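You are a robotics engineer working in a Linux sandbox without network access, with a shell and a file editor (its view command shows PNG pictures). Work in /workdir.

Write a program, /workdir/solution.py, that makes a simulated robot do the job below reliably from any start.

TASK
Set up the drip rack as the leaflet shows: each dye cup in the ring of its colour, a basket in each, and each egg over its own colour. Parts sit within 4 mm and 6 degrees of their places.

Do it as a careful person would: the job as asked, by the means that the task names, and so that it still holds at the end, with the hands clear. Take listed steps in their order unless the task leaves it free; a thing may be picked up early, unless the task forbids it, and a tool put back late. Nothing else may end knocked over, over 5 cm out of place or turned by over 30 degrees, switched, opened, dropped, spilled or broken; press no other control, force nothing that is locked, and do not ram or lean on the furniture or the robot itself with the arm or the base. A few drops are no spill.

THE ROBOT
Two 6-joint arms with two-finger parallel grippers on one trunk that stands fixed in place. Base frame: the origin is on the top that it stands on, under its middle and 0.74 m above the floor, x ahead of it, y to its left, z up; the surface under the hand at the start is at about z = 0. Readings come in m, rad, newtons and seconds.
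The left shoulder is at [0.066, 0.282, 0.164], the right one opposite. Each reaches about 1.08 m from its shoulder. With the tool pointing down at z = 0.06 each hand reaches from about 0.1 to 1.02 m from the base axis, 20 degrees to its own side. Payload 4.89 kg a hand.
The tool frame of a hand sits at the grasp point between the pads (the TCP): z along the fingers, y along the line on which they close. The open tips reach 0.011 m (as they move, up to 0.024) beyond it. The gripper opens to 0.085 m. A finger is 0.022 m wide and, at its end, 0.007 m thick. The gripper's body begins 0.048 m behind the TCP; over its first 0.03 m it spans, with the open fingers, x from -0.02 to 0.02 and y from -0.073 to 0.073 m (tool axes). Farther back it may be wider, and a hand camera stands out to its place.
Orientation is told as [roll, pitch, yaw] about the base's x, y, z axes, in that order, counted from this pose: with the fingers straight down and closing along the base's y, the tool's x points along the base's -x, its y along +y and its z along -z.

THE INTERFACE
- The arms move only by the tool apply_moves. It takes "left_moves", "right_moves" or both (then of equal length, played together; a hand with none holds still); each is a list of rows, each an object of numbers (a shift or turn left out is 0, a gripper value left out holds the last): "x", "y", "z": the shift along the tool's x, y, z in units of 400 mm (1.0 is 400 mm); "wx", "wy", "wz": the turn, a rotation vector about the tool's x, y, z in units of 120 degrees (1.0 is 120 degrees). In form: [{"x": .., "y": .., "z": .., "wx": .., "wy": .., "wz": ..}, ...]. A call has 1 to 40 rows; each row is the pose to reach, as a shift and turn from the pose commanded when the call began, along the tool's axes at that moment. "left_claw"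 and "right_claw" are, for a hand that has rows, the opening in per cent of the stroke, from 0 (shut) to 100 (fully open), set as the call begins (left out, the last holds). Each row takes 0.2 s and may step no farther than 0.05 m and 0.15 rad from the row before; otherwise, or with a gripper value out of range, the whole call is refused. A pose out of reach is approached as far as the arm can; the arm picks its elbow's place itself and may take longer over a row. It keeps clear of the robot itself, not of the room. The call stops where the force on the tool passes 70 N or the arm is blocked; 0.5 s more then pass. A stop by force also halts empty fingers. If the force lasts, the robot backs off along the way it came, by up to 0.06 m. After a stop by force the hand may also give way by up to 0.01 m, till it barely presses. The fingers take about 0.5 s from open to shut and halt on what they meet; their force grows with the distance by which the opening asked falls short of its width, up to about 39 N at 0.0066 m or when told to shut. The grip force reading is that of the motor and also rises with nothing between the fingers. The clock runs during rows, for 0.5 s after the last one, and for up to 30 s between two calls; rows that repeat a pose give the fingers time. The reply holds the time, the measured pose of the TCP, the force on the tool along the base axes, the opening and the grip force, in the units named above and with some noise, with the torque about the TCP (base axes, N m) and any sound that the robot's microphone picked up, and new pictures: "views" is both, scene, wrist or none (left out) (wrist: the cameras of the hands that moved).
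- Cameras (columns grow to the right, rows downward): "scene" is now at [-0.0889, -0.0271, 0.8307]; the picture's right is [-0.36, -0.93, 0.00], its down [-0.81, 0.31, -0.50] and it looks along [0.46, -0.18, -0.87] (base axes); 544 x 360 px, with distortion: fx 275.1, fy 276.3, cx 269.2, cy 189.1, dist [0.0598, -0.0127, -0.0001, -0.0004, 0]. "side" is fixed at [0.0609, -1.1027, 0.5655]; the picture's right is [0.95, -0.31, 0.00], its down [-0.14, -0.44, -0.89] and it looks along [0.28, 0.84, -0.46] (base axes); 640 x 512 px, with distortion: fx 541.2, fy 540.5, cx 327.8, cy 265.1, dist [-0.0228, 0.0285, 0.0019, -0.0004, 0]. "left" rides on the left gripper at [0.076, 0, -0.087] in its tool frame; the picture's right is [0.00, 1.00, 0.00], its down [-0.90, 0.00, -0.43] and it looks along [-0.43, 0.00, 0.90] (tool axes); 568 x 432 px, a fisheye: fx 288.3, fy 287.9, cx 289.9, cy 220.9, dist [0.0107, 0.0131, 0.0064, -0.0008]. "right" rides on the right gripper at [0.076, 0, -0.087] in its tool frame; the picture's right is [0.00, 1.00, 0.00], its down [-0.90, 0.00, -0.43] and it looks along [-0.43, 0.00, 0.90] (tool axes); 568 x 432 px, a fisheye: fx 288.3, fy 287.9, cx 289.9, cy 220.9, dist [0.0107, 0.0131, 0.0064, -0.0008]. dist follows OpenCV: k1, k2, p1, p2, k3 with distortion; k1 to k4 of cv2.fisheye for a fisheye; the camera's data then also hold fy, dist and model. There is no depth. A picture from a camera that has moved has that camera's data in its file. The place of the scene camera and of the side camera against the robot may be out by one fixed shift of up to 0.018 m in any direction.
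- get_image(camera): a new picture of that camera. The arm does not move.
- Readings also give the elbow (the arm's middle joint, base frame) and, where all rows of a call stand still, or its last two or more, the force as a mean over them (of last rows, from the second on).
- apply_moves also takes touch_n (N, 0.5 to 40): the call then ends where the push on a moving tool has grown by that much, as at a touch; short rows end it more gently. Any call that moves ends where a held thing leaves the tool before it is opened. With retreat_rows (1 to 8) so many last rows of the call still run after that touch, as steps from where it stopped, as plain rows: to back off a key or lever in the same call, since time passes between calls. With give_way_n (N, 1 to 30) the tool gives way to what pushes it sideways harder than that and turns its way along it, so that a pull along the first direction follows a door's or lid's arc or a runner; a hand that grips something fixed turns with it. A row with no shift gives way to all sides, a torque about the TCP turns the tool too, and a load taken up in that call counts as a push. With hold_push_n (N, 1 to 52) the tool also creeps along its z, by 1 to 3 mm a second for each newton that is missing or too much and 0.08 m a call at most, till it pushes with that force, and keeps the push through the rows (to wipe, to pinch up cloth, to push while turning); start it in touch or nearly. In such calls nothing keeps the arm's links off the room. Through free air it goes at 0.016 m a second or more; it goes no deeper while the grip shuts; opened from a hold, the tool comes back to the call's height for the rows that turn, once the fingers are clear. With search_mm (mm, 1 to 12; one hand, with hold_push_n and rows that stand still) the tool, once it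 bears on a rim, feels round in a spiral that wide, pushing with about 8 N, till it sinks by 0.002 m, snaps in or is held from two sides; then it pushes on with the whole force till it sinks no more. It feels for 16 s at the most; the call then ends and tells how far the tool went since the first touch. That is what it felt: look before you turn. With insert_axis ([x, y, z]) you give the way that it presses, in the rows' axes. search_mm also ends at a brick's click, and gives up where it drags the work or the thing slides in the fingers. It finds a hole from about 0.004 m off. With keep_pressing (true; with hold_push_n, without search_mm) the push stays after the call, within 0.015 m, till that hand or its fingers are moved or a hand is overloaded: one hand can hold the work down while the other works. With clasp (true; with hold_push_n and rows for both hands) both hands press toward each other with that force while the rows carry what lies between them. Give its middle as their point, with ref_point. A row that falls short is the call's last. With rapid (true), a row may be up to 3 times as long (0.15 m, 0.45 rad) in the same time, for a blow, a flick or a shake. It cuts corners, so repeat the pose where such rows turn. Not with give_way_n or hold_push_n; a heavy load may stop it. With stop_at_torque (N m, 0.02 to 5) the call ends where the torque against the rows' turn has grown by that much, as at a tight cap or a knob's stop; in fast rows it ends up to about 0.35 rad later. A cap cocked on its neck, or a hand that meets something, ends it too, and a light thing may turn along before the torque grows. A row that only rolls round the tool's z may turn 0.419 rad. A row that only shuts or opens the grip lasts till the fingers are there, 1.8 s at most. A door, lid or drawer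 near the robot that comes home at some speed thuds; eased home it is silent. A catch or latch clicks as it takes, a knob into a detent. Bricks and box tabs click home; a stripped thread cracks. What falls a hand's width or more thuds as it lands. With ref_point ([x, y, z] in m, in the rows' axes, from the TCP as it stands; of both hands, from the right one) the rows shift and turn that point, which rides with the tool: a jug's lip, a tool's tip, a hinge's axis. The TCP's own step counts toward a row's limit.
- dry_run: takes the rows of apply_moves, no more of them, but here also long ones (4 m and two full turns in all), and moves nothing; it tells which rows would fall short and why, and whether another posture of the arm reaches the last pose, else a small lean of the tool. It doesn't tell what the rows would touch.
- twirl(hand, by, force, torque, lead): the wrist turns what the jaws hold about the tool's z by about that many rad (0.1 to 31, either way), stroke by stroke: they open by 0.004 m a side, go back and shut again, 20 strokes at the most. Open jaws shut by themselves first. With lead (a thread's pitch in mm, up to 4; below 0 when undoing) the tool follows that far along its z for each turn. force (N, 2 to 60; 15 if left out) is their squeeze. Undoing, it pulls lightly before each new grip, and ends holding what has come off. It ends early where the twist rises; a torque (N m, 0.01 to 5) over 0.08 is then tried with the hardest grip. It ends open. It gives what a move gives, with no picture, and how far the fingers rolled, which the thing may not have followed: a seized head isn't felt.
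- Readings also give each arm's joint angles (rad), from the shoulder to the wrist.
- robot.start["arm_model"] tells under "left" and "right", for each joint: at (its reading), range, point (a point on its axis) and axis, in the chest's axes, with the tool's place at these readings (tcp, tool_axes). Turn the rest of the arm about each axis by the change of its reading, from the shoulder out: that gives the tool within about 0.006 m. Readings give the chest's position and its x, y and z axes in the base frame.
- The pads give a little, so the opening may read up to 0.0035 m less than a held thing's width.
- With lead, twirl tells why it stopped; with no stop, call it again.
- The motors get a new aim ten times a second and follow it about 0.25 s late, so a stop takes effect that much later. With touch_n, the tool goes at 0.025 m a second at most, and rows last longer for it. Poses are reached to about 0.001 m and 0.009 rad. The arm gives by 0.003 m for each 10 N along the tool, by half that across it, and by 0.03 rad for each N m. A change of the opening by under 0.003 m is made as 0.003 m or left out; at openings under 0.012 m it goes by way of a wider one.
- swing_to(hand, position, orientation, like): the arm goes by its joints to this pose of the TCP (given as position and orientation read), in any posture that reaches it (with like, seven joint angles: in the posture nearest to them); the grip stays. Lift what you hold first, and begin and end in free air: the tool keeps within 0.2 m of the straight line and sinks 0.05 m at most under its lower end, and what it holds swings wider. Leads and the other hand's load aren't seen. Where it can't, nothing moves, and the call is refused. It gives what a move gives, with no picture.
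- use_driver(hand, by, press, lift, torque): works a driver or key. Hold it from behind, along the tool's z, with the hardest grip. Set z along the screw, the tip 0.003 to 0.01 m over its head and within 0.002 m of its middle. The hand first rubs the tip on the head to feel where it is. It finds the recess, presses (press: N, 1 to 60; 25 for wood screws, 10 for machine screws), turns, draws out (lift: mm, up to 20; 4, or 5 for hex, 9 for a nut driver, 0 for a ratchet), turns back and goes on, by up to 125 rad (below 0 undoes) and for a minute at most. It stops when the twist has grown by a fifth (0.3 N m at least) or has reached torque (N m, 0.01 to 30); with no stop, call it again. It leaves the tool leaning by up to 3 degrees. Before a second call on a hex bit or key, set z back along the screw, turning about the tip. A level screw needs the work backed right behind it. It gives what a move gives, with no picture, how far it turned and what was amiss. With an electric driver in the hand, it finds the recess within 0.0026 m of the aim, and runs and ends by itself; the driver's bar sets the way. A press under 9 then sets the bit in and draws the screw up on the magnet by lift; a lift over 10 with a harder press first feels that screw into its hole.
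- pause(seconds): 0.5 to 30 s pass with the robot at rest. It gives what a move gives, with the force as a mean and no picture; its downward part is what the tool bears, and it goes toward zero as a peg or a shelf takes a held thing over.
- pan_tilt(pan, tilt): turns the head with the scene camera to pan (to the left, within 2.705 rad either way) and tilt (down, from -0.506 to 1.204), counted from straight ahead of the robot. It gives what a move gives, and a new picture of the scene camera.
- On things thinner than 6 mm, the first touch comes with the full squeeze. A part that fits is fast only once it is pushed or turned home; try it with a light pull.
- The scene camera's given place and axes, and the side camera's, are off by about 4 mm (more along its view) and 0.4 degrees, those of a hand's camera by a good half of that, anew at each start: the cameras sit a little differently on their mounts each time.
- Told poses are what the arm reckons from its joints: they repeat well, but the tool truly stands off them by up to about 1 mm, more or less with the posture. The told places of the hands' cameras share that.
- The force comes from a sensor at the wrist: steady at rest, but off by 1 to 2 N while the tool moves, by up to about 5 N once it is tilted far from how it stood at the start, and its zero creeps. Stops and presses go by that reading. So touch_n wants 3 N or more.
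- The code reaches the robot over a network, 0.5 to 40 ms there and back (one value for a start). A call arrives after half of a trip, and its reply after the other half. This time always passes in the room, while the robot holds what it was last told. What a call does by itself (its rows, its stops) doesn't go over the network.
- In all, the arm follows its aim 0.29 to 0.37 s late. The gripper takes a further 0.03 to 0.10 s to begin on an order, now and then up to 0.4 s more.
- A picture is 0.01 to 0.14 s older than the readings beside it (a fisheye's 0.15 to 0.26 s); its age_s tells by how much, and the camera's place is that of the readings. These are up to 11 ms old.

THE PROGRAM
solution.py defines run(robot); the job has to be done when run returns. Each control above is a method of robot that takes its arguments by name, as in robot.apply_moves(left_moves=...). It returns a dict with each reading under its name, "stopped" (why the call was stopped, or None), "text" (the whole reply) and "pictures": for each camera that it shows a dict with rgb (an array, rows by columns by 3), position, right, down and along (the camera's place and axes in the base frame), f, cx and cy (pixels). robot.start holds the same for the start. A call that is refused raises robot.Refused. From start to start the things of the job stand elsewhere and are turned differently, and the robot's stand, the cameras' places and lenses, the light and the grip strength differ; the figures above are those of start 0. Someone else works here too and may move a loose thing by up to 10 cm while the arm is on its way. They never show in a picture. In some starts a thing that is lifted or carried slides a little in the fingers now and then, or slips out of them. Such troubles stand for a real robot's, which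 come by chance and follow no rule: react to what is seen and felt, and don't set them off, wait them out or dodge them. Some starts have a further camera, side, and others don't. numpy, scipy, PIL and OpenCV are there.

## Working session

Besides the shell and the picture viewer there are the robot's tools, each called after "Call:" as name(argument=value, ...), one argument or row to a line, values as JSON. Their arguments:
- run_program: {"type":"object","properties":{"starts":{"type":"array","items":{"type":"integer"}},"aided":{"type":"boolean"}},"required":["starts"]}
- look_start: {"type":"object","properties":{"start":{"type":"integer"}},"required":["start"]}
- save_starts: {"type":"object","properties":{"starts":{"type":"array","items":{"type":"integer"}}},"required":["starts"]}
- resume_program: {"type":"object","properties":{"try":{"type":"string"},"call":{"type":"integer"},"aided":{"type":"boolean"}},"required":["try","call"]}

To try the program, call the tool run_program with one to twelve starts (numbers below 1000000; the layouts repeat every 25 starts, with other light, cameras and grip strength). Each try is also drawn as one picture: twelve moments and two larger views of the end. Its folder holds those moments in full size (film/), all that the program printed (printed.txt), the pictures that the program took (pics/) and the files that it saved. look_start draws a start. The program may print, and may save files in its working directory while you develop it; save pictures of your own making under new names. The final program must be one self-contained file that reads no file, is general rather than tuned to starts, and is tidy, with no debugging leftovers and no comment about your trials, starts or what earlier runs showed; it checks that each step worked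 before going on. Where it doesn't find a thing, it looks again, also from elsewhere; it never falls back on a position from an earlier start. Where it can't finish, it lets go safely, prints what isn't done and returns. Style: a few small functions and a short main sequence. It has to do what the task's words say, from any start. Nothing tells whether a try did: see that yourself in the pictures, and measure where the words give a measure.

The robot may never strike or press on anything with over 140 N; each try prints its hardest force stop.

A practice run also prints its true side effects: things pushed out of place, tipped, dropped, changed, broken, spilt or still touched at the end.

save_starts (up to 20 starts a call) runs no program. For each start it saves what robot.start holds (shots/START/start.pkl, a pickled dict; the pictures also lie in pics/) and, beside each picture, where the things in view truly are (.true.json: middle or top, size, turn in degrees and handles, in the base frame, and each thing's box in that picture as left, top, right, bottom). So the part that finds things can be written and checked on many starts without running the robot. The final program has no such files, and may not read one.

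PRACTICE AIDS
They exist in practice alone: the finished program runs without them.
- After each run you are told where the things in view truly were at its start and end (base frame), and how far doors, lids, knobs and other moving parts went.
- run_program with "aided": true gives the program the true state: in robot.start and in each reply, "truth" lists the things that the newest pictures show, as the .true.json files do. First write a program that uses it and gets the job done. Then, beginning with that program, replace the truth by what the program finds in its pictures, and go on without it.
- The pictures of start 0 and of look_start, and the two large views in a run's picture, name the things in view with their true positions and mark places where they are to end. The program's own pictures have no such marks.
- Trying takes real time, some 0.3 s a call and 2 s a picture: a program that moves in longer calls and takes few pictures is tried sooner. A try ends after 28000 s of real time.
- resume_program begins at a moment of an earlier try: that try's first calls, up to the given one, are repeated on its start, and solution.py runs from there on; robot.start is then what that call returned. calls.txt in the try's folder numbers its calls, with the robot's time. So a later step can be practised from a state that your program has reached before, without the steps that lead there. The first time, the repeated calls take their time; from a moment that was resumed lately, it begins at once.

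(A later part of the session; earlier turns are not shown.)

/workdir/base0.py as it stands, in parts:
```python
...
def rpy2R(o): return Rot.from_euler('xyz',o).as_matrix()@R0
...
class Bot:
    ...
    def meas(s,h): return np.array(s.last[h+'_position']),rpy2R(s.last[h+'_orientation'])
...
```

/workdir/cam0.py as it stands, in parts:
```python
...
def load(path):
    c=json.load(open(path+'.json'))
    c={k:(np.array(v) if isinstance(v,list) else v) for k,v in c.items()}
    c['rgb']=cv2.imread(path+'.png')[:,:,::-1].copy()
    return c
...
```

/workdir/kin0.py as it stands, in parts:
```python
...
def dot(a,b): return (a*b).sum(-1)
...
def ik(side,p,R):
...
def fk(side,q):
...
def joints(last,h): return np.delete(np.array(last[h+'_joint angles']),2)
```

```bash
cd /workdir; python3 -c "
from kin0 import *;from base0 import *
for i in range(40):
    s=pickle.load(open(f'shots/{i}/start.pkl','rb'))
    o=[]
    for h,sd in(('left',1),('right',-1)):
        q=joints(s,h);p,R,_=fk(sd,q)
        if not np.abs(ik(sd,p,R)-q).max()<0.05: print(i,h,q,s[h+'_position'],s[h+'_elbow'])
out,last=pickle.load(open('runs/004_start0/dry.pkl','rb'))
import collections,re
print(collections.Counter(re.sub(r'-?[\d.]+','#',t)[:170] for _,t in out).most_common(12))
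print([t for _,t in out[:4]])
"
```

```text
8 right [ 2.34  -1.396  0.716 -0.682  1.574  2.342] [0.3582, -0.919, 0.2995] [0.3461, -0.7249, 0.2369]
13 right [ 2.759 -1.585  1.796  0.211  1.571  2.759] [0.2352, -0.6351, 0.2992] [0.4521, -0.5848, 0.158]
33 right [ 2.145 -1.504  1.445 -0.059  1.571  2.147] [0.1362, -0.7845, 0.3413] [0.2851, -0.78, 0.192]
[('every row is in reach', 311), ("right hand would fall short: row #, #, #, # (row #: the arm would meet the robot's body; short by # m and # rad; no clear posture reaches the last pose from here; it does", 9), ("right hand would fall short: row #, # (row #: the arm would meet the robot's body; short by # m and # rad; no clear posture reaches the last pose from here; it does with ", 8), ("right hand would fall short: row # (row #: the arm would meet the robot's body; short by # m and # rad; no clear posture reaches the last pose from here; it does with the", 7), ("right hand would fall short: row #, #, #, #, #, #, #, #, #, #, #, #, #, #, #, #, #, #, #, #, #, #, #, #, #, #, #, #, #, #, # (row #: the arm would meet the robot's body; ", 7), ("right hand would fall short: row #, #, # (row #: the arm would meet the robot's body; short by # m and # rad; no clear posture reaches the last pose from here; it does wi", 7), ("right hand would fall short: row #, #, #, #, #, #, #, #, #, #, #, #, # (row #: the arm would meet the robot's body; short by # m and # rad; no clear posture reaches the l", 7), ("right hand would fall short: row #, #, #, #, #, #, #, # (row #: the arm would meet the robot's body; short by # m and # rad; no clear posture reaches the last pose from h", 6), ("right hand would fall short: row #, #, #, #, #, #, #, #, #, #, #, #, #, #, #, # (row #: the arm would meet the robot's body; short by # m and # rad; no clear posture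 reac", 6), ("right hand would fall short: row # (row #: the arm would meet the robot's body; short by # m and # rad; another posture of the arm reaches the last pose)", 5), ("right hand would fall short: row #, #, #, #, #, #, #, #, #, #, #, #, #, #, #, #, #, #, #, #, #, #, #, #, #, #, #, #, #, #, #, # (row #: the arm would meet the robot's bod", 5), ('right hand would fall short: row #, #, #, #, #, #, #, #, #, # (row #: joint # at its end (# is at the shoulder); short by # m and # rad; another posture of the arm reache', 5)]
["right hand would fall short: row 24, 25, 26, 27, 28, 29, 30, 31, 32, 33, 34, 35, 36, 37, 38, 39, 40 (row 24: the arm would meet the robot's body; short by 0.004 m and 0.035 rad; no clear posture reaches the last pose from here; it does with the tool turned by [-0.244, 0.087, 0.035] rad about the base axes)", 'every row is in reach', 'every row is in reach', "right hand would fall short: row 34, 35, 36, 37, 38, 39, 40 (row 34: the arm would meet the robot's body; short by 0.007 m and 0.07 rad; no clear posture reaches the last pose from here; it does with the tool turned by [-0.209, 0.157, 0.0] rad about the base axes)"]
```

```bash
cd /workdir; cat > m3.py <<'E'
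from kin0 import *;from base0 import *
import re,collections
out,last=pickle.load(open('runs/004_start0/dry.pkl','rb'))
def segd(P,a,b):
    d=b-a;t=np.clip(dot(P-a,d)/dot(d,d),0,1);return np.linalg.norm(P-a-t[...,None]*d,axis=-1)
parts={'tipL':[0,.046,.005],'tipR':[0,-.046,.005],'knL':[0,.062,-.045],'knR':[0,-.062,-.045],'drL':[0,.058,-.09],'drR':[0,-.058,-.09],'body':[0,0,-.08],'cam':[.08,0,-.095]}
rad=dict(tipL=.011,tipR=.011,knL=.014,knR=.014,drL=.014,drR=.014,body=.042,cam=.025)
def clear(Q):
    p,R,caps=fk(-1,Q);D={}
    for n,v in parts.items():
        P=p+R@np.array(v)
        for j in(0,1,2,4): D[n,j]=segd(P,*caps[j][:2])-caps[j][2]-rad[n]
    for i in(5,6,7):
        for j in(0,1,2):
            D[i,j]=np.min([segd(caps[i][0]*t+caps[i][1]*(1-t),*caps[j][:2]) for t in np.linspace(0,1,8)],0)-caps[i][2]-caps[j][2]
    for i in(2,3,4,5,6,7):
        D[i,'pole']=np.min([segd(caps[i][0]*t+caps[i][1]*(1-t),np.array([-.1,0,0]),np.array([-.1,0,.85])) for t in np.linspace(0,1,12)],0)-caps[i][2]-.03
    return D
ok=collections.defaultdict(list);bad=collections.defaultdict(list)
for Q,t in out:
    D=clear(Q);K=list(D);M=np.array([D[k] for k in K])
    m=re.search(r'\(row (\d+): ([a-z\' \d]+)',t)
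    k=int(m.group(1))-1 if m else 40
    if k>0:
        for kk,v in zip(K,M[:,:k].min(1)): ok[kk].append(v)
    if m:
        if 'meet' in m.group(2): j=M[:,k].argmin();bad[K[j]].append(round(M[j,k]*1e3))
        else: print(m.group(2),np.round(Q[k],2)) if len(bad['x'])<6 else 0;bad['x'].append(0)
for k in ok:
    if min(ok[k])<0.03 or bad[k]: print(k,'ok min',np.round(np.sort(ok[k])[:3]*1e3),'bad',sorted(bad[k]))
E
python3 m3.py
```

```text
joint 6 at its end  [-1.52 -0.68  2.47  1.79  1.57  1.66]
joint 6 at its end  [-0.94  0.07  2.17  1.79  1.71  2.25]
joint 6 at its end  [ 0.67 -0.8   2.5   1.95  1.55 -2.47]
joint 6 at its end  [ 0.79  0.02  2.39  2.19  2.25 -2.3 ]
joint 6 at its end  [ 0.74  0.07  2.11  1.51  1.11 -2.6 ]
joint 6 at its end  [-1.2  -0.62  2.55  1.91  1.83  1.98]
('tipL', 0) ok min [28. 31. 34.] bad []
('tipL', 1) ok min [17. 17. 17.] bad [-10, 1, 12, 14, 15, 15, 16, 16, 16, 17, 17, 18, 18, 18, 20, 21, 22, 47]
('tipL', 2) ok min [21. 24. 27.] bad [19, 19, 23]
('tipR', 0) ok min [27. 30. 30.] bad []
('tipR', 1) ok min [ 6.  9. 12.] bad [-9, -6, 1, 7, 8, 9, 10, 13, 13, 14, 15, 16, 17, 17, 17, 19, 19, 22, 23, 23, 24]
('tipR', 2) ok min [28. 30. 30.] bad []
('knL', 0) ok min [27. 31. 46.] bad []
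('knL', 1) ok min [20. 24. 24.] bad [18, 20, 21, 21, 22, 22, 23, 24, 24, 25, 25, 25, 26, 29, 33]
('knR', 1) ok min [17. 17. 20.] bad [18, 24, 26, 27, 29, 37, 57, 60, 117]
('drL', 1) ok min [24. 32. 35.] bad [30]
('drR', 1) ok min [29. 30. 39.] bad [27]
('body', 1) ok min [24. 27. 31.] bad [65]
('body', 4) ok min [72. 72. 72.] bad [75]
('cam', 0) ok min [40. 41. 42.] bad [39]
('cam', 1) ok min [6. 9. 9.] bad [4, 5, 6, 6, 6, 6, 6, 8, 8, 10, 10, 11, 14, 28]
('cam', 2) ok min [20. 20. 20.] bad []
('cam', 4) ok min [17. 21. 22.] bad []
(5, 0) ok min [35. 35. 36.] bad [31, 31, 31, 32, 32, 32, 32, 32, 33, 33, 33, 33, 34, 35, 35, 35]
(6, 1) ok min [39. 40. 40.] bad [35, 38]
(6, 2) ok min [38. 38. 38.] bad [34, 34, 35, 63]
(2, 'pole') ok min [ 7.  8. 10.] bad []
(3, 'pole') ok min [-2. -1. -1.] bad [-13, -11, -5, -5, -4, -4, -2, -2, 1, 3, 3, 12, 13, 19, 20]
(5, 'pole') ok min [23. 32. 45.] bad []
(6, 'pole') ok min [14. 22. 27.] bad [3, 32, 38, 39, 45, 57, 75, 83, 96]
(7, 'pole') ok min [24. 26. 31.] bad [25, 51, 60, 98, 118]
```

```bash
cd /workdir
cat > solution.py <<'E'
import sys,os
sys.path.insert(0,'/workdir')
from base0 import *
from kin0 import *
d=np.radians
def tip(g): return 0.011+np.sqrt(.0575**2-(g/2-.0055)**2)-.044
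def Rz(a): return Rot.from_euler('z',a).as_matrix()
def Ry(a): return Rot.from_euler('y',a).as_matrix()
def run(robot):
    b=Bot(robot)
    def go(p,R,**k):
        b.cmd['right']=b.meas('right'); return b.go('right',np.array(p),R,**k)
    def grip(w,**k):
        b.last=robot.apply_moves(right_moves=[{}]*3,right_claw=w/0.0853*100,**k);print('grip',w,b.last['right_finger_gap'],b.last['right_grip_force'],b.last['right_wrist_force'],b.last['time']);return b.last
    def tr(name,near=None):
        T=[t for t in b.last['truth'] if t['name']==name]
        if near is not None: T.sort(key=lambda t:np.linalg.norm(np.array(t['centre'][:2])-near[:2]))
        print('   TRUTH',name,T[0]['centre'],T[0]['yaw'],T[0]['tilt'],T[0]['foot_top_z']);return T[0]
    up=np.array([0,0,1.])
    b.go('left',[0.4,0.75,0.35],rpy2R([0,0,0.8]))
    ring=np.array([0.417,-0.073,0])
    R=rpy2R([0,0,d(70)])
    go([0.383,0.049,0.2],R,views='wrist');go([0.383,0.049,0.12],R,views='wrist');go([0.383,0.049,0.072],R,views='wrist');grip(0.064,views='wrist');tr('red dye cup')
    go([0.383,0.049,0.16],R,views='wrist');tr('red dye cup')
    R=rpy2R([0,0,d(50)]);go(ring+0.16*up,R);go(ring+0.145*up,R,views='wrist');tr('red dye cup')
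    go(ring+0.09*up,R,step=0.01,touch_n=5);go(ring+0.07*up,R,step=0.001,touch_n=3,views='wrist');tr('red dye cup');grip(0.085)
    go(ring+0.18*up,R,views='wrist');zc=tr('red dye cup')['foot_top_z'][1]
    R=rpy2R([0,0,d(93)]);c=np.array([0.347,-0.502,0])+0.0345*np.array([np.cos(d(3)),np.sin(d(3)),0])
    go(c+0.18*up,R,claw=35);go(c+0.09*up,R,views='wrist');go(c+0.05*up,R,views='wrist');grip(0,views='wrist');tr('drip basket',c)
    go(c+0.17*up,R,views='wrist');tr('drip basket',c)
    R=rpy2R([0,0,d(90)]);c=ring+[0.0345,0,0]
    go(c+0.17*up,R);go(c+(zc+0.06)*up,R,views='wrist');tr('drip basket',c);go(c+(zc+0.04)*up,R,step=0.01,touch_n=5);go(c+(zc+0.02)*up,R,step=0.001,touch_n=3,views='wrist');tr('drip basket',c);grip(0.02)
    go(c+0.2*up,R,views='wrist');zb=tr('drip basket',c)['foot_top_z'][0]
    u=np.array([np.cos(d(79)),np.sin(d(79)),0]);e=np.array([0.28,0,0.0215])-0.002*u
    Rt=Rz(d(79+180))@rpy2R([0,d(-45),0]) if 0 else Rz(d(79))@rpy2R([0,d(45),0])
    off=Rt@np.array([0.005,0,tip(0.043)-0.006])
    print(Rt)
    go([0.3,0,0.2],Rt,claw=75);go(e-off+0.06*up,Rt,views='wrist');go(e-off,Rt,step=0.02,views='wrist');grip(0.040,views='wrist');tr('blue egg')
    go(e-off+0.16*up,Rt,views='wrist');tr('blue egg')
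    R2=rpy2R([0,0,0]);go([0.33,-0.05,0.2],R2)
    R2=Rz(d(30))@rpy2R([0,d(-45),0]);off=R2@np.array([0.005,0,tip(0.043)-0.006]);e=ring+(zb+0.0215)*up
    go(e-off+0.07*up,R2);go(e-off+0.04*up,R2,views='wrist');tr('blue egg');go(e-off+0.015*up,R2,step=0.01,touch_n=5);go(e-off,R2,step=0.001,touch_n=3,views='wrist');tr('blue egg')
    p=b.meas('right')[0]+0.001*up;go(p,R2);grip(0.05,views='wrist');tr('blue egg');grip(0.06)
    go(p+0.08*up,R2,views='wrist');tr('blue egg')
    go(ring+0.17*up,rpy2R([0,0,0]),views='wrist');tr('blue egg')
    robot.pause(seconds=20);b.last=robot.get_image(camera='side');tr('blue egg')
E
```

```text
(no output)
```

Call:
run_program(
  starts=[0],
  aided=true,
)

```text
start 0: the program ran to its end; ended at 92 s after 40 calls; force stops 0; side effects: none; picture: runs/005_start0/film.png
truly, at the start (base frame, m): red dye cup middle [0.383, 0.049, 0.038], turned -63.0 degrees; drip basket middle [0.202, -0.422, 0.026], turned 161.0 degrees; red egg middle [0.179, -0.1, 0.021], turned 49.0 degrees; yellow dye cup middle [0.221, 0.135, 0.038], turned -82.0 degrees; drip basket middle [0.185, -0.534, 0.026], turned 110.0 degrees; yellow egg middle [0.39, 0.151, 0.021], turned 105.0 degrees; green dye cup middle [0.163, 0.009, 0.038], turned -145.0 degrees; drip basket middle [0.347, -0.502, 0.026], turned -87.0 degrees; green egg middle [0.41, -0.594, 0.021], turned 156.0 degrees; blue dye cup middle [0.518, 0.119, 0.038], turned -169.0 degrees; drip basket middle [0.602, -0.527, 0.026], turned 21.0 degrees; blue egg middle [0.28, 0.0, 0.021], turned 79.0 degrees; leaflet middle [0.591, -0.244, 0.133], turned -88.0 degrees; drip rack middle [0.417, -0.205, 0.025], turned -90.0 degrees; clear cover middle [0.412, 0.28,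 0.054], turned -90.0 degrees; egg holder middle [0.272, -0.205, 0.007], turned -90.0 degrees
truly, at the end (base frame, m): red dye cup middle [0.418, -0.073, 0.056], turned -83.0 degrees; drip basket middle [0.202, -0.422, 0.026], turned 161.0 degrees; red egg middle [0.179, -0.1, 0.021], turned 49.0 degrees; yellow dye cup middle [0.221, 0.135, 0.038], turned -82.0 degrees; drip basket middle [0.185, -0.534, 0.026], turned 110.0 degrees; yellow egg middle [0.39, 0.151, 0.021], turned 105.0 degrees; green dye cup middle [0.163, 0.009, 0.038], turned -145.0 degrees; drip basket middle [0.417, -0.073, 0.1], turned -90.0 degrees; green egg middle [0.41, -0.594, 0.021], turned 156.0 degrees; blue dye cup middle [0.518, 0.119, 0.038], turned -169.0 degrees; drip basket middle [0.602, -0.527, 0.026], turned 21.0 degrees; blue egg middle [0.417, -0.073, 0.1], turned -152.0 degrees; drip rack middle [0.417, -0.205, 0.025], turned -90.0 degrees; leaflet middle [0.591, -0.244, 0.133], turned -88.0 degrees; egg holder middle [0.272, -0.205, 0.007], turned -90.0 degrees; leaflet middle [0.621, 0.645, 0.133], turned -90.0 degrees
 None t 55.7 gap 0.0425 9.9 F [0.6, 0.4, -0.6]
go right [ 0.4101 -0.077   0.1805] err [-1.  -0.4 -0.4] [ 0.28 -0.08 -0.  ] None t 58.2 gap 0.0425 9.9 F [-0.7, -1.1, 0.3]
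go right [ 0.4101 -0.077   0.1505] err [ 0.3 -0.   0.1] [-0.17  0.13 -0.  ] None t 59.3 gap 0.0425 10.2 F [-1.1, -0.8, 0.5]
   TRUTH blue egg [0.417, -0.073, 0.137] -151.0 0 [0.109, 0.165]
go right [ 0.4101 -0.077   0.1255] err [0.4 0.1 0.6] [-0.17  0.13 -0.  ] None t 61.1 gap 0.0425 10.5 F [-0.8, -0.9, 0.3]
go right [ 0.4101 -0.077   0.1105] err [0.2 0.1 8.6] [0.42 0.   0.04] stopped in row 10 (right hand): the force on the tool changed by as much as was asked; the commanded pose now lies on the row's line, as far along as the tool got t 63.7 gap 0.0425 9.8 F [-0.7, -0.6, 2.0]
time: 63.7
left_position: [0.3999, 0.7503, 0.3497]
left_orientation: [0.002, 0.0, 0.796]
left_wrist_force: [-0.1, -0.6, -0.1]
left_moment: [0.08, 0.0, 0.01]
left_finger_gap: 0.0853
left_grip_force: 0.1
left_joint angles: [-1.058, -0.089, 0.0, 1.648, 1.56, 1.573, -0.26]
left_elbow: [0.0481, 0.384, 0.587]
right_position: [0.4103, -0.0769, 0.1191]
right_orientation: [0.009, -0.789, 0.518]
right_wrist_force: [-0.7, -0.6, 2.0]
right_moment: [0.07, 0.0, -0.01]
right_finger_gap: 0.0425
right_grip_force: 9.8
right_joint angles: [0.48, 0.187, 0.0, 2.567, 3.543, 1.536, -0.026]
right_elbow: [0.1269, -0.3769, 0.582]
right joints allow a turn about the tool's z of: [2.967, -2.967]
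chest position: [-0.0001, 0.0001, 0.1639]
chest axes: [[1.0, 0.0, 0.0], [0.0, 1.0, 0.0], [0.0, 0.0, 1.0]]
head pan, tilt: [-0.365, 1.051]
stopped in row 10 (right hand): the force on the tool changed by as much as was asked; the commanded pose now lies on the row's line, as far along as the tool got
   TRUTH blue egg [0.417, -0.073, 0.106] -151.0 0 [0.078, 0.133]
go right [ 0.4103 -0.0769  0.1201] err [0.1 0.2 0. ] [-0.1   0.17 -0.03] None t 64.8 gap 0.0425 9.3 F [-0.4, -0.9, -0.1]
grip 0.05 0.0495 0.1 [-0.8, -1.1, 0.6] 66.3
   TRUTH blue egg [0.417, -0.073, 0.1] -152.0 1 [0.072, 0.129]
grip 0.06 0.0595 0.0 [-0.5, -1.5, 0.7] 67.8
go right [ 0.4103 -0.0769  0.2001] err [ 0.2 -0.2  0.3] [-0.1   0.17 -0.03] None t 69.3 gap 0.0595 0.0 F [-0.8, -1.3, 0.1]
   TRUTH blue egg [0.417, -0.073, 0.1] -152.0 1 [0.072, 0.129]
go right [ 0.417 -0.073  0.17 ] err [-0.3  0.1 -0.3] [-0.    0.11  0.06] None t 71.8 gap 0.0595 0.0 F [0.0, 0.0, 0.4]
   TRUTH blue egg [0.417, -0.073, 0.1] -152.0 1 [0.072, 0.129]
   TRUTH blue egg [0.417, -0.073, 0.1] -152.0 1 [0.072, 0.129]
```

```bash
cd /workdir; grep -E "^(go|grip|   TRUTH)" runs/005_start0/printed.txt | cut -c1-150 | grep -v "None t" ; ls runs/005_start0/pics | grep right.png | tr '\n' ' '; python3 -c "
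import cv2,numpy as np,glob
F=sorted(glob.glob('runs/005_start0/pics/*right.png'))[1:]
print(len(F))
ims=[]
for k in (1,3,5,6,8,10,12,13,16,18,20,21,22,23,24):
    im=cv2.imread(F[k]);im=np.ascontiguousarray(np.clip(im*1.2,0,255).astype(np.uint8)[60:400,60:520]);cv2.putText(im,F[k][-13:-10],(5,20),0,0.6,(255,255,255),2);ims.append(im)
ims.append(cv2.resize(cv2.imread(sorted(glob.glob('runs/005_start0/pics/*side.png'))[-1])[180:280,270:405],(460,340),interpolation=cv2.INTER_CUBIC))
cv2.imwrite('tmp/a.png',np.vstack([np.hstack(ims[i*4:i*4+4]) for i in range(4)]))
"
```

```text
grip 0.064 0.0675 18.4 [0.3, -0.6, 1.4] 10.7
   TRUTH red dye cup [0.383, 0.049, 0.038] -63.0 0 [0.0, 0.075]
   TRUTH red dye cup [0.383, 0.05, 0.121] -62.0 0 [0.083, 0.159]
   TRUTH red dye cup [0.417, -0.072, 0.106] -82.0 0 [0.068, 0.144]
go right [ 0.417 -0.073  0.09 ] err [ 0.3 -0.3  4.2] [-0.16 -0.01 -0.32] stopped in row 7 (right hand): the force on the tool changed by as much as wa
go right [ 0.417 -0.073  0.07 ] err [ 0.3 -0.3 24.2] [-0.16 -0.01 -0.32] stopped in row 4 (right hand): the force on the tool changed by as much as wa
   TRUTH red dye cup [0.418, -0.073, 0.056] -83.0 0 [0.018, 0.093]
grip 0.085 0.0853 0.1 [0.2, 0.0, 0.4] 21.5
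   TRUTH red dye cup [0.418, -0.073, 0.056] -83.0 0 [0.018, 0.093]
grip 0 0.0027 33.6 [0.2, -0.4, 1.3] 30.3
   TRUTH drip basket [0.348, -0.501, 0.026] -87.0 0 [0.0, 0.051]
   TRUTH drip basket [0.348, -0.501, 0.145] -87.0 0 [0.12, 0.171]
   TRUTH drip basket [0.418, -0.074, 0.129] -90.0 0 [0.103, 0.155]
go right [ 0.4515 -0.073   0.113 ] err [ 0.1  0.3 11.2] [0.11 0.29 0.01] stopped in row 12 (right hand): the force on the tool changed by as much as w
   TRUTH drip basket [0.418, -0.073, 0.1] -90.0 0 [0.074, 0.126]
grip 0.02 0.02 0.0 [0.3, 0.2, 0.8] 42.3
   TRUTH drip basket [0.418, -0.073, 0.1] -90.0 0 [0.074, 0.125]
grip 0.04 0.0425 10.1 [0.4, 0.9, -0.1] 50.5
   TRUTH blue egg [0.28, 0.0, 0.021] 167.0 90 [0.0, 0.043]
   TRUTH blue egg [0.28, -0.001, 0.182] 168.0 90 [0.16, 0.204]
   TRUTH blue egg [0.417, -0.073, 0.137] -151.0 0 [0.109, 0.165]
go right [ 0.4101 -0.077   0.1105] err [0.2 0.1 8.6] [0.42 0.   0.04] stopped in row 10 (right hand): the force on the tool changed by as much as was 
   TRUTH blue egg [0.417, -0.073, 0.106] -151.0 0 [0.078, 0.133]
grip 0.05 0.0495 0.1 [-0.8, -1.1, 0.6] 66.3
   TRUTH blue egg [0.417, -0.073, 0.1] -152.0 1 [0.072, 0.129]
grip 0.06 0.0595 0.0 [-0.5, -1.5, 0.7] 67.8
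   TRUTH blue egg [0.417, -0.073, 0.1] -152.0 1 [0.072, 0.129]
   TRUTH blue egg [0.417, -0.073, 0.1] -152.0 1 [0.072, 0.129]
   TRUTH blue egg [0.417, -0.073, 0.1] -152.0 1 [0.072, 0.129]
000_right.png 002_right.png 004_right.png 005_right.png 006_right.png 007_right.png 010_right.png 013_right.png 015_right.png 018_right.png 019_right.png 020_right.png 021_right.png 024_right.png 027_right.png 029_right.png 032_right.png 033_right.png 035_right.png 036_right.png 040_right.png 043_right.png 045_right.png 048_right.png 049_right.png 24Traceback (most recent call last):
  File "<string>", line 7, in <module>
    im=cv2.imread(F[k]);im=np.ascontiguousarray(np.clip(im*1.2,0,255).astype(np.uint8)[60:400,60:520]);cv2.putText(im,F[k][-13:-10],(5,20),0,0.6,(255,255,255),2);ims.append(im)
                  ~^^^
IndexError: list index out of range
```

View /workdir/tmp/a.png

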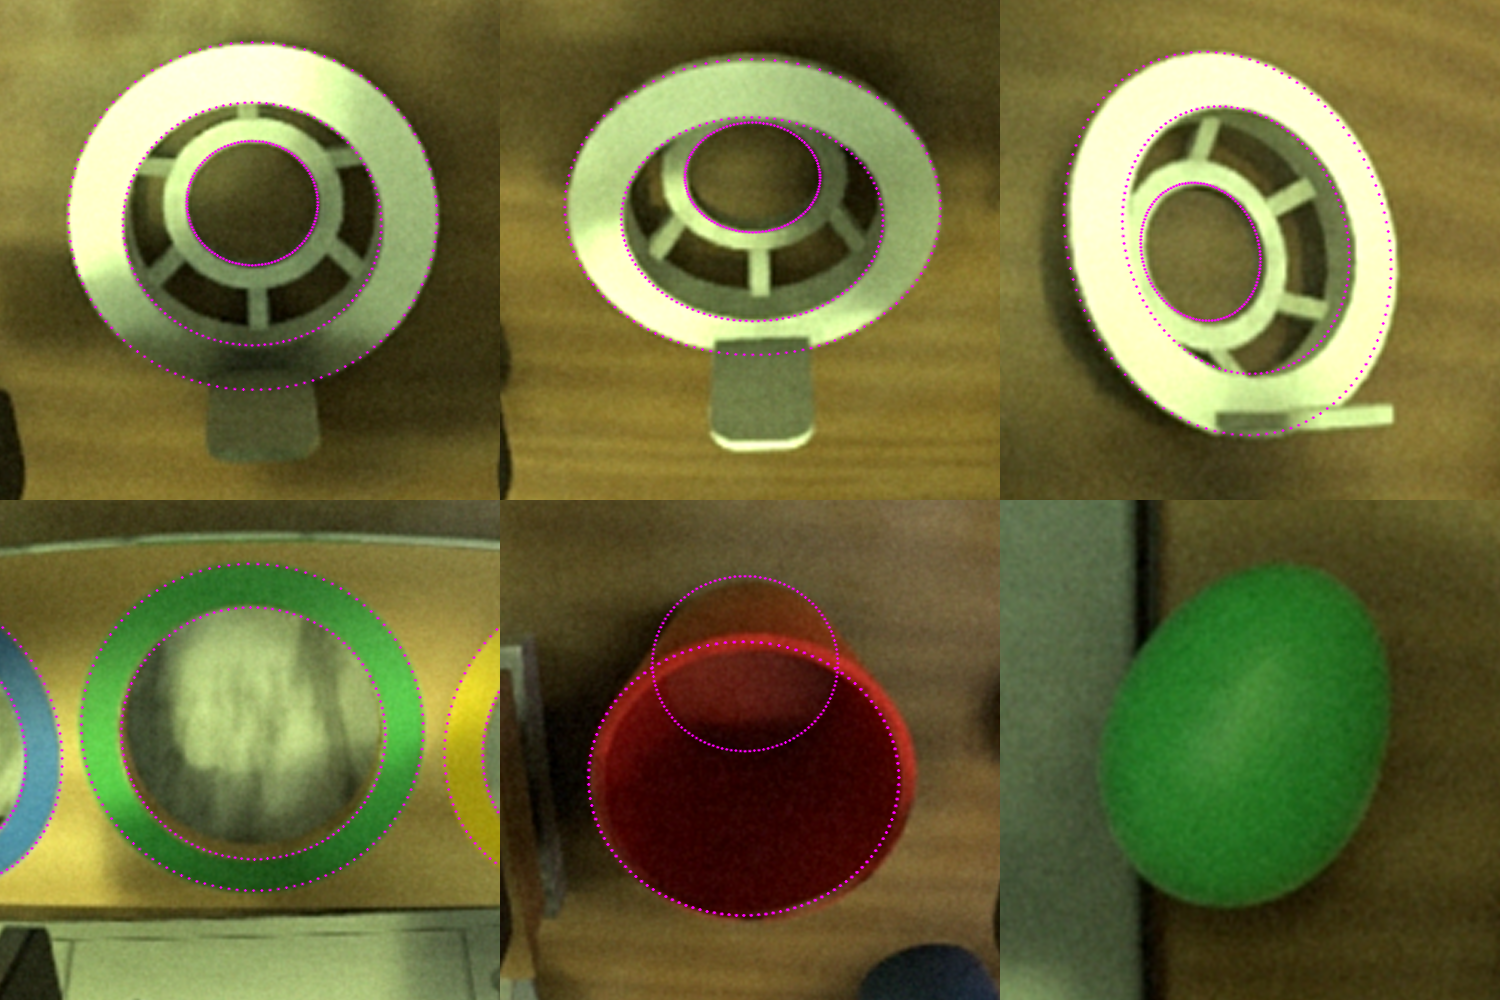

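```bash
cd /workdir
python3 -c "
import cv2,numpy as np,glob
ims=[]
for k in (4,6,10,15,19,21,24,29,33,35,40,45):
    im=cv2.imread(f'runs/005_start0/pics/{k:03d}_right.png');im=np.ascontiguousarray(np.clip(im*1.2,0,255).astype(np.uint8)[90:400,80:500]);cv2.putText(im,str(k),(5,20),0,0.6,(255,255,255),2);ims.append(im)
cv2.imwrite('tmp/a.png',np.vstack([np.hstack(ims[i*4:i*4+4]) for i in range(3)]))
"
```

```text
(no output)
```

View /workdir/tmp/a.png

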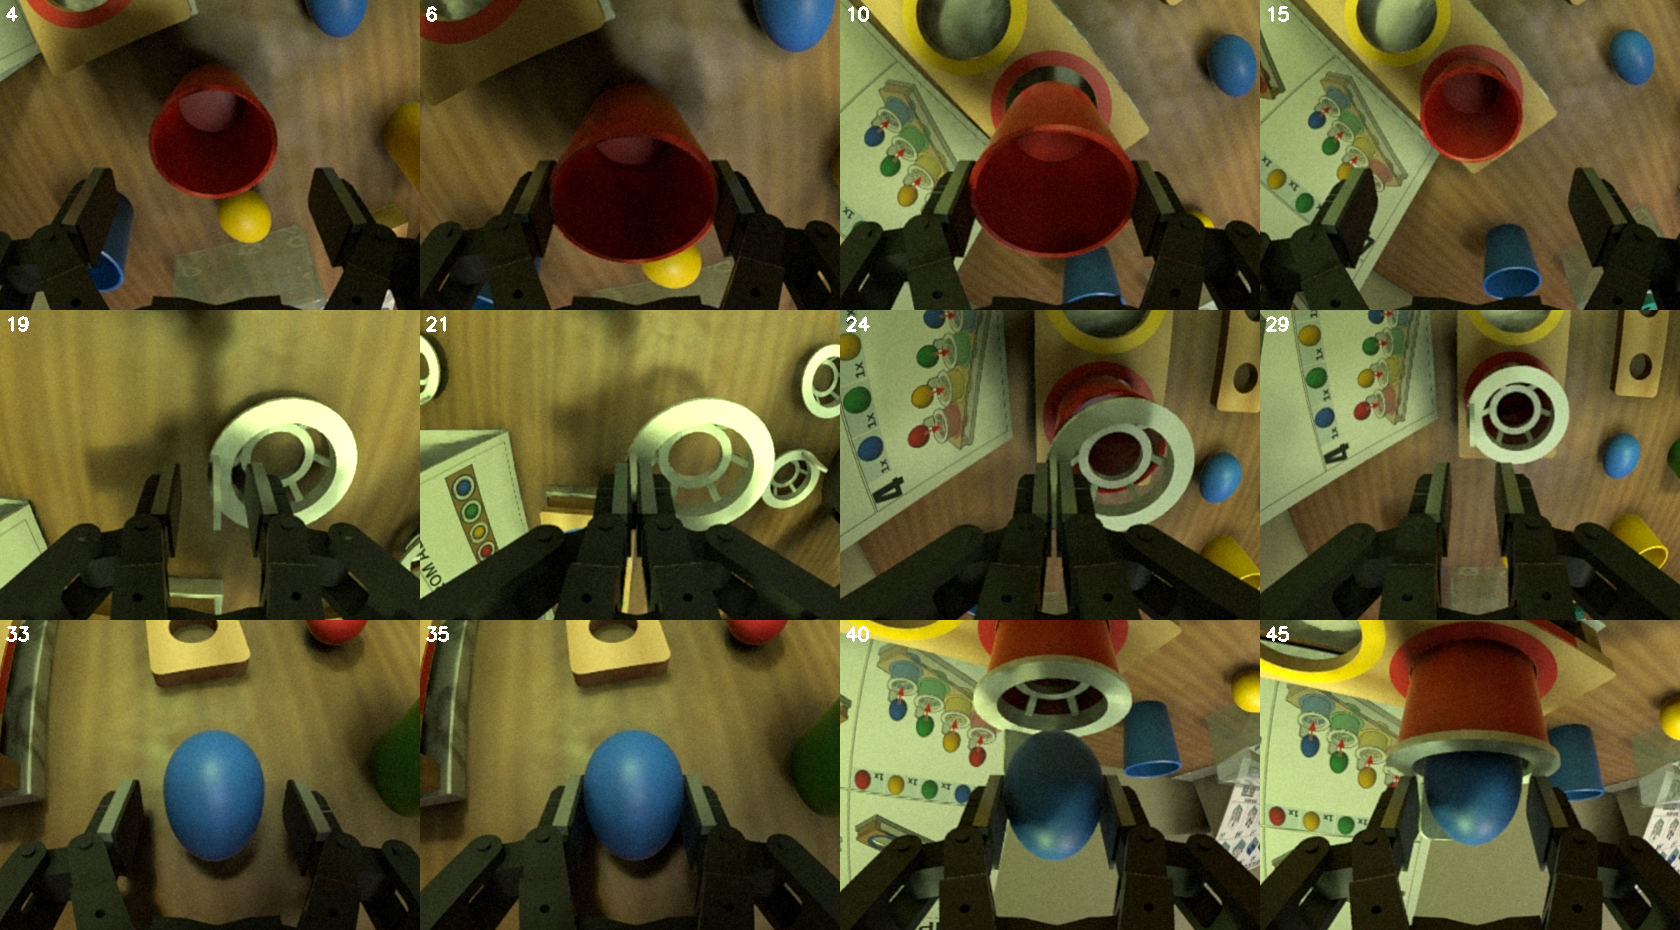

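```bash
cd /workdir; cat > solution.py <<'E'
import sys,os,io,contextlib
sys.path.insert(0,'/workdir')
from base0 import *
d=np.radians
def tip(g): return 0.011+np.sqrt(.0575**2-(g/2-.0055)**2)-.044
def Rz(a): return Rot.from_euler('z',a).as_matrix()
def run(robot):
    b=Bot(robot)
    def go(p,R,**k):
        b.cmd['right']=b.meas('right')
        with contextlib.redirect_stdout(io.StringIO()): return b.go('right',np.array(p),R,**k)
    def grip(w,**k):
        b.last=robot.apply_moves(right_moves=[{}]*3,right_claw=w/0.0853*100,**k);return b.last['right_finger_gap'],b.last['right_grip_force']
    def tr():
        T=[t for t in b.last['truth'] if t['name']=='blue egg'][0];return T['centre'],T['yaw'],T['tilt']
    up=np.array([0,0,1.]);e=np.array([0.4175,-0.073,0.1005]);R=rpy2R([0,0,0]);p=e+(tip(0.043)-0.0035)*up
    log=[]
    for h,dx,dy in[(2,0,0),(7,0,0),(12,0,0),(20,0,0),(7,1,0),(7,-1,0),(7,2,0),(7,-2,0),(12,0,2),(12,0,-2),(3,2,0),(3,-2,0),(7,0,4),(7,4,0),(7,0,-4),(7,-4,0)]:
        go(p+0.05*up,R,claw=65);go(p,R,step=0.02);g=grip(0.039);go(p+np.array([dx,dy,h])*1e-3,R,step=0.005);go(p+np.array([dx,dy,h])*1e-3,R,views='wrist');a=tr();grip(0.05);go(p+0.05*up,R,views='wrist');c=tr()
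        V=[b.last['pictures']['right']]
        for yaw in(-15,70):
            R2=Rz(d(yaw))@rpy2R([0,d(-20),0]);go(e+0.05*up-0.03*R2[:,2]-0.01*R2[:,0],R2,views='wrist',hold=2);V.append(b.last['pictures']['right'])
        log.append((V,c))
        print(h,dx,dy,g,'held',a,'after',c)
    pickle.dump(log,open('tilt.pkl','wb'))
E
tail -3 runs/005_start0/calls.txt
```

```text
38 71.8 s apply_moves
39 92.3 s pause
40 92.3 s get_image
```

Call:
resume_program(
  try="005_start0",
  call=38,
  aided=true,
)

```text
start 0: the program ran to its end; ended at 332 s after 144 calls; force stops 0; side effects: none; picture: runs/006_start0/film.png
truly, at the start (base frame, m): red dye cup middle [0.383, 0.049, 0.038], turned -63.0 degrees; drip basket middle [0.202, -0.422, 0.026], turned 161.0 degrees; red egg middle [0.179, -0.1, 0.021], turned 49.0 degrees; yellow dye cup middle [0.221, 0.135, 0.038], turned -82.0 degrees; drip basket middle [0.185, -0.534, 0.026], turned 110.0 degrees; yellow egg middle [0.39, 0.151, 0.021], turned 105.0 degrees; green dye cup middle [0.163, 0.009, 0.038], turned -145.0 degrees; drip basket middle [0.347, -0.502, 0.026], turned -87.0 degrees; green egg middle [0.41, -0.594, 0.021], turned 156.0 degrees; blue dye cup middle [0.518, 0.119, 0.038], turned -169.0 degrees; drip basket middle [0.602, -0.527, 0.026], turned 21.0 degrees; blue egg middle [0.28, 0.0, 0.021], turned 79.0 degrees; leaflet middle [0.591, -0.244, 0.133], turned -88.0 degrees; drip rack middle [0.417, -0.205, 0.025], turned -90.0 degrees; clear cover middle [0.412, 0.28, 0.054], turned -90.0 degrees; egg holder middle [0.272, -0.205, 0.007], turned -90.0 degrees
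truly, at the end (base frame, m): red dye cup middle [0.417, -0.073, 0.056], turned -82.0 degrees; drip basket middle [0.202, -0.422, 0.026], turned 161.0 degrees; red egg middle [0.179, -0.1, 0.021], turned 49.0 degrees; yellow dye cup middle [0.221, 0.135, 0.038], turned -82.0 degrees; drip basket middle [0.185, -0.534, 0.026], turned 110.0 degrees; yellow egg middle [0.39, 0.151, 0.021], turned 105.0 degrees; green dye cup middle [0.163, 0.009, 0.038], turned -145.0 degrees; drip basket middle [0.418, -0.072, 0.1], turned -90.0 degrees; green egg middle [0.41, -0.594, 0.021], turned 156.0 degrees; blue dye cup middle [0.518, 0.119, 0.038], turned -169.0 degrees; drip basket middle [0.602, -0.527, 0.026], turned 21.0 degrees; blue egg middle [0.421, -0.073, 0.1], turned -143.0 degrees; drip rack middle [0.417, -0.205, 0.025], turned -90.0 degrees; leaflet middle [0.591, -0.244, 0.133], turned -88.0 degrees; egg holder middle [0.272, -0.205, 0.007], turned -90.0 degrees; leaflet middle [0.621, 0.645, 0.133], turned -90.0 degrees
2 0 0 (0.042, 10.7) held ([0.418, -0.073, 0.102], -151.0, 2) after ([0.418, -0.073, 0.1], -150.0, 2)
7 0 0 (0.042, 13.7) held ([0.417, -0.073, 0.107], -150.0, 3) after ([0.418, -0.073, 0.1], -147.0, 3)
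12 0 0 (0.0415, 11.0) held ([0.418, -0.073, 0.112], -147.0, 3) after ([0.418, -0.072, 0.1], -146.0, 4)
20 0 0 (0.0415, 10.6) held ([0.419, -0.073, 0.119], -146.0, 4) after ([0.418, -0.074, 0.1], -147.0, 4)
7 1 0 (0.0415, 11.4) held ([0.419, -0.073, 0.107], -147.0, 4) after ([0.419, -0.073, 0.1], -147.0, 4)
7 -1 0 (0.0415, 11.1) held ([0.418, -0.073, 0.107], -147.0, 5) after ([0.419, -0.073, 0.1], -147.0, 12)
7 2 0 (0.0415, 11.1) held ([0.421, -0.073, 0.107], -147.0, 12) after ([0.42, -0.073, 0.1], -146.0, 13)
7 -2 0 (0.0415, 11.0) held ([0.419, -0.073, 0.106], -146.0, 13) after ([0.419, -0.073, 0.1], -146.0, 13)
12 0 2 (0.0415, 11.0) held ([0.419, -0.071, 0.112], -146.0, 13) after ([0.419, -0.073, 0.1], -145.0, 13)
12 0 -2 (0.0415, 11.0) held ([0.419, -0.075, 0.112], -145.0, 13) after ([0.42, -0.073, 0.1], -145.0, 13)
3 2 0 (0.0415, 10.6) held ([0.422, -0.073, 0.102], -145.0, 13) after ([0.419, -0.074, 0.1], -147.0, 15)
3 -2 0 (0.0415, 10.8) held ([0.417, -0.073, 0.102], -146.0, 14) after ([0.418, -0.073, 0.1], -146.0, 14)
7 0 4 (0.0415, 10.3) held ([0.417, -0.069, 0.106], -146.0, 15) after ([0.419, -0.074, 0.1], -145.0, 16)
7 4 0 (0.0415, 11.1) held ([0.423, -0.074, 0.106], -145.0, 16) after ([0.42, -0.073, 0.1], -145.0, 19)
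7 0 -4 (0.0415, 11.0) held ([0.42, -0.077, 0.107], -144.0, 19) after ([0.42, -0.072, 0.1], -147.0, 21)
7 -4 0 (0.0415, 11.0) held ([0.416, -0.073, 0.107], -147.0, 21) after ([0.421, -0.073, 0.1], -143.0, 22)
```

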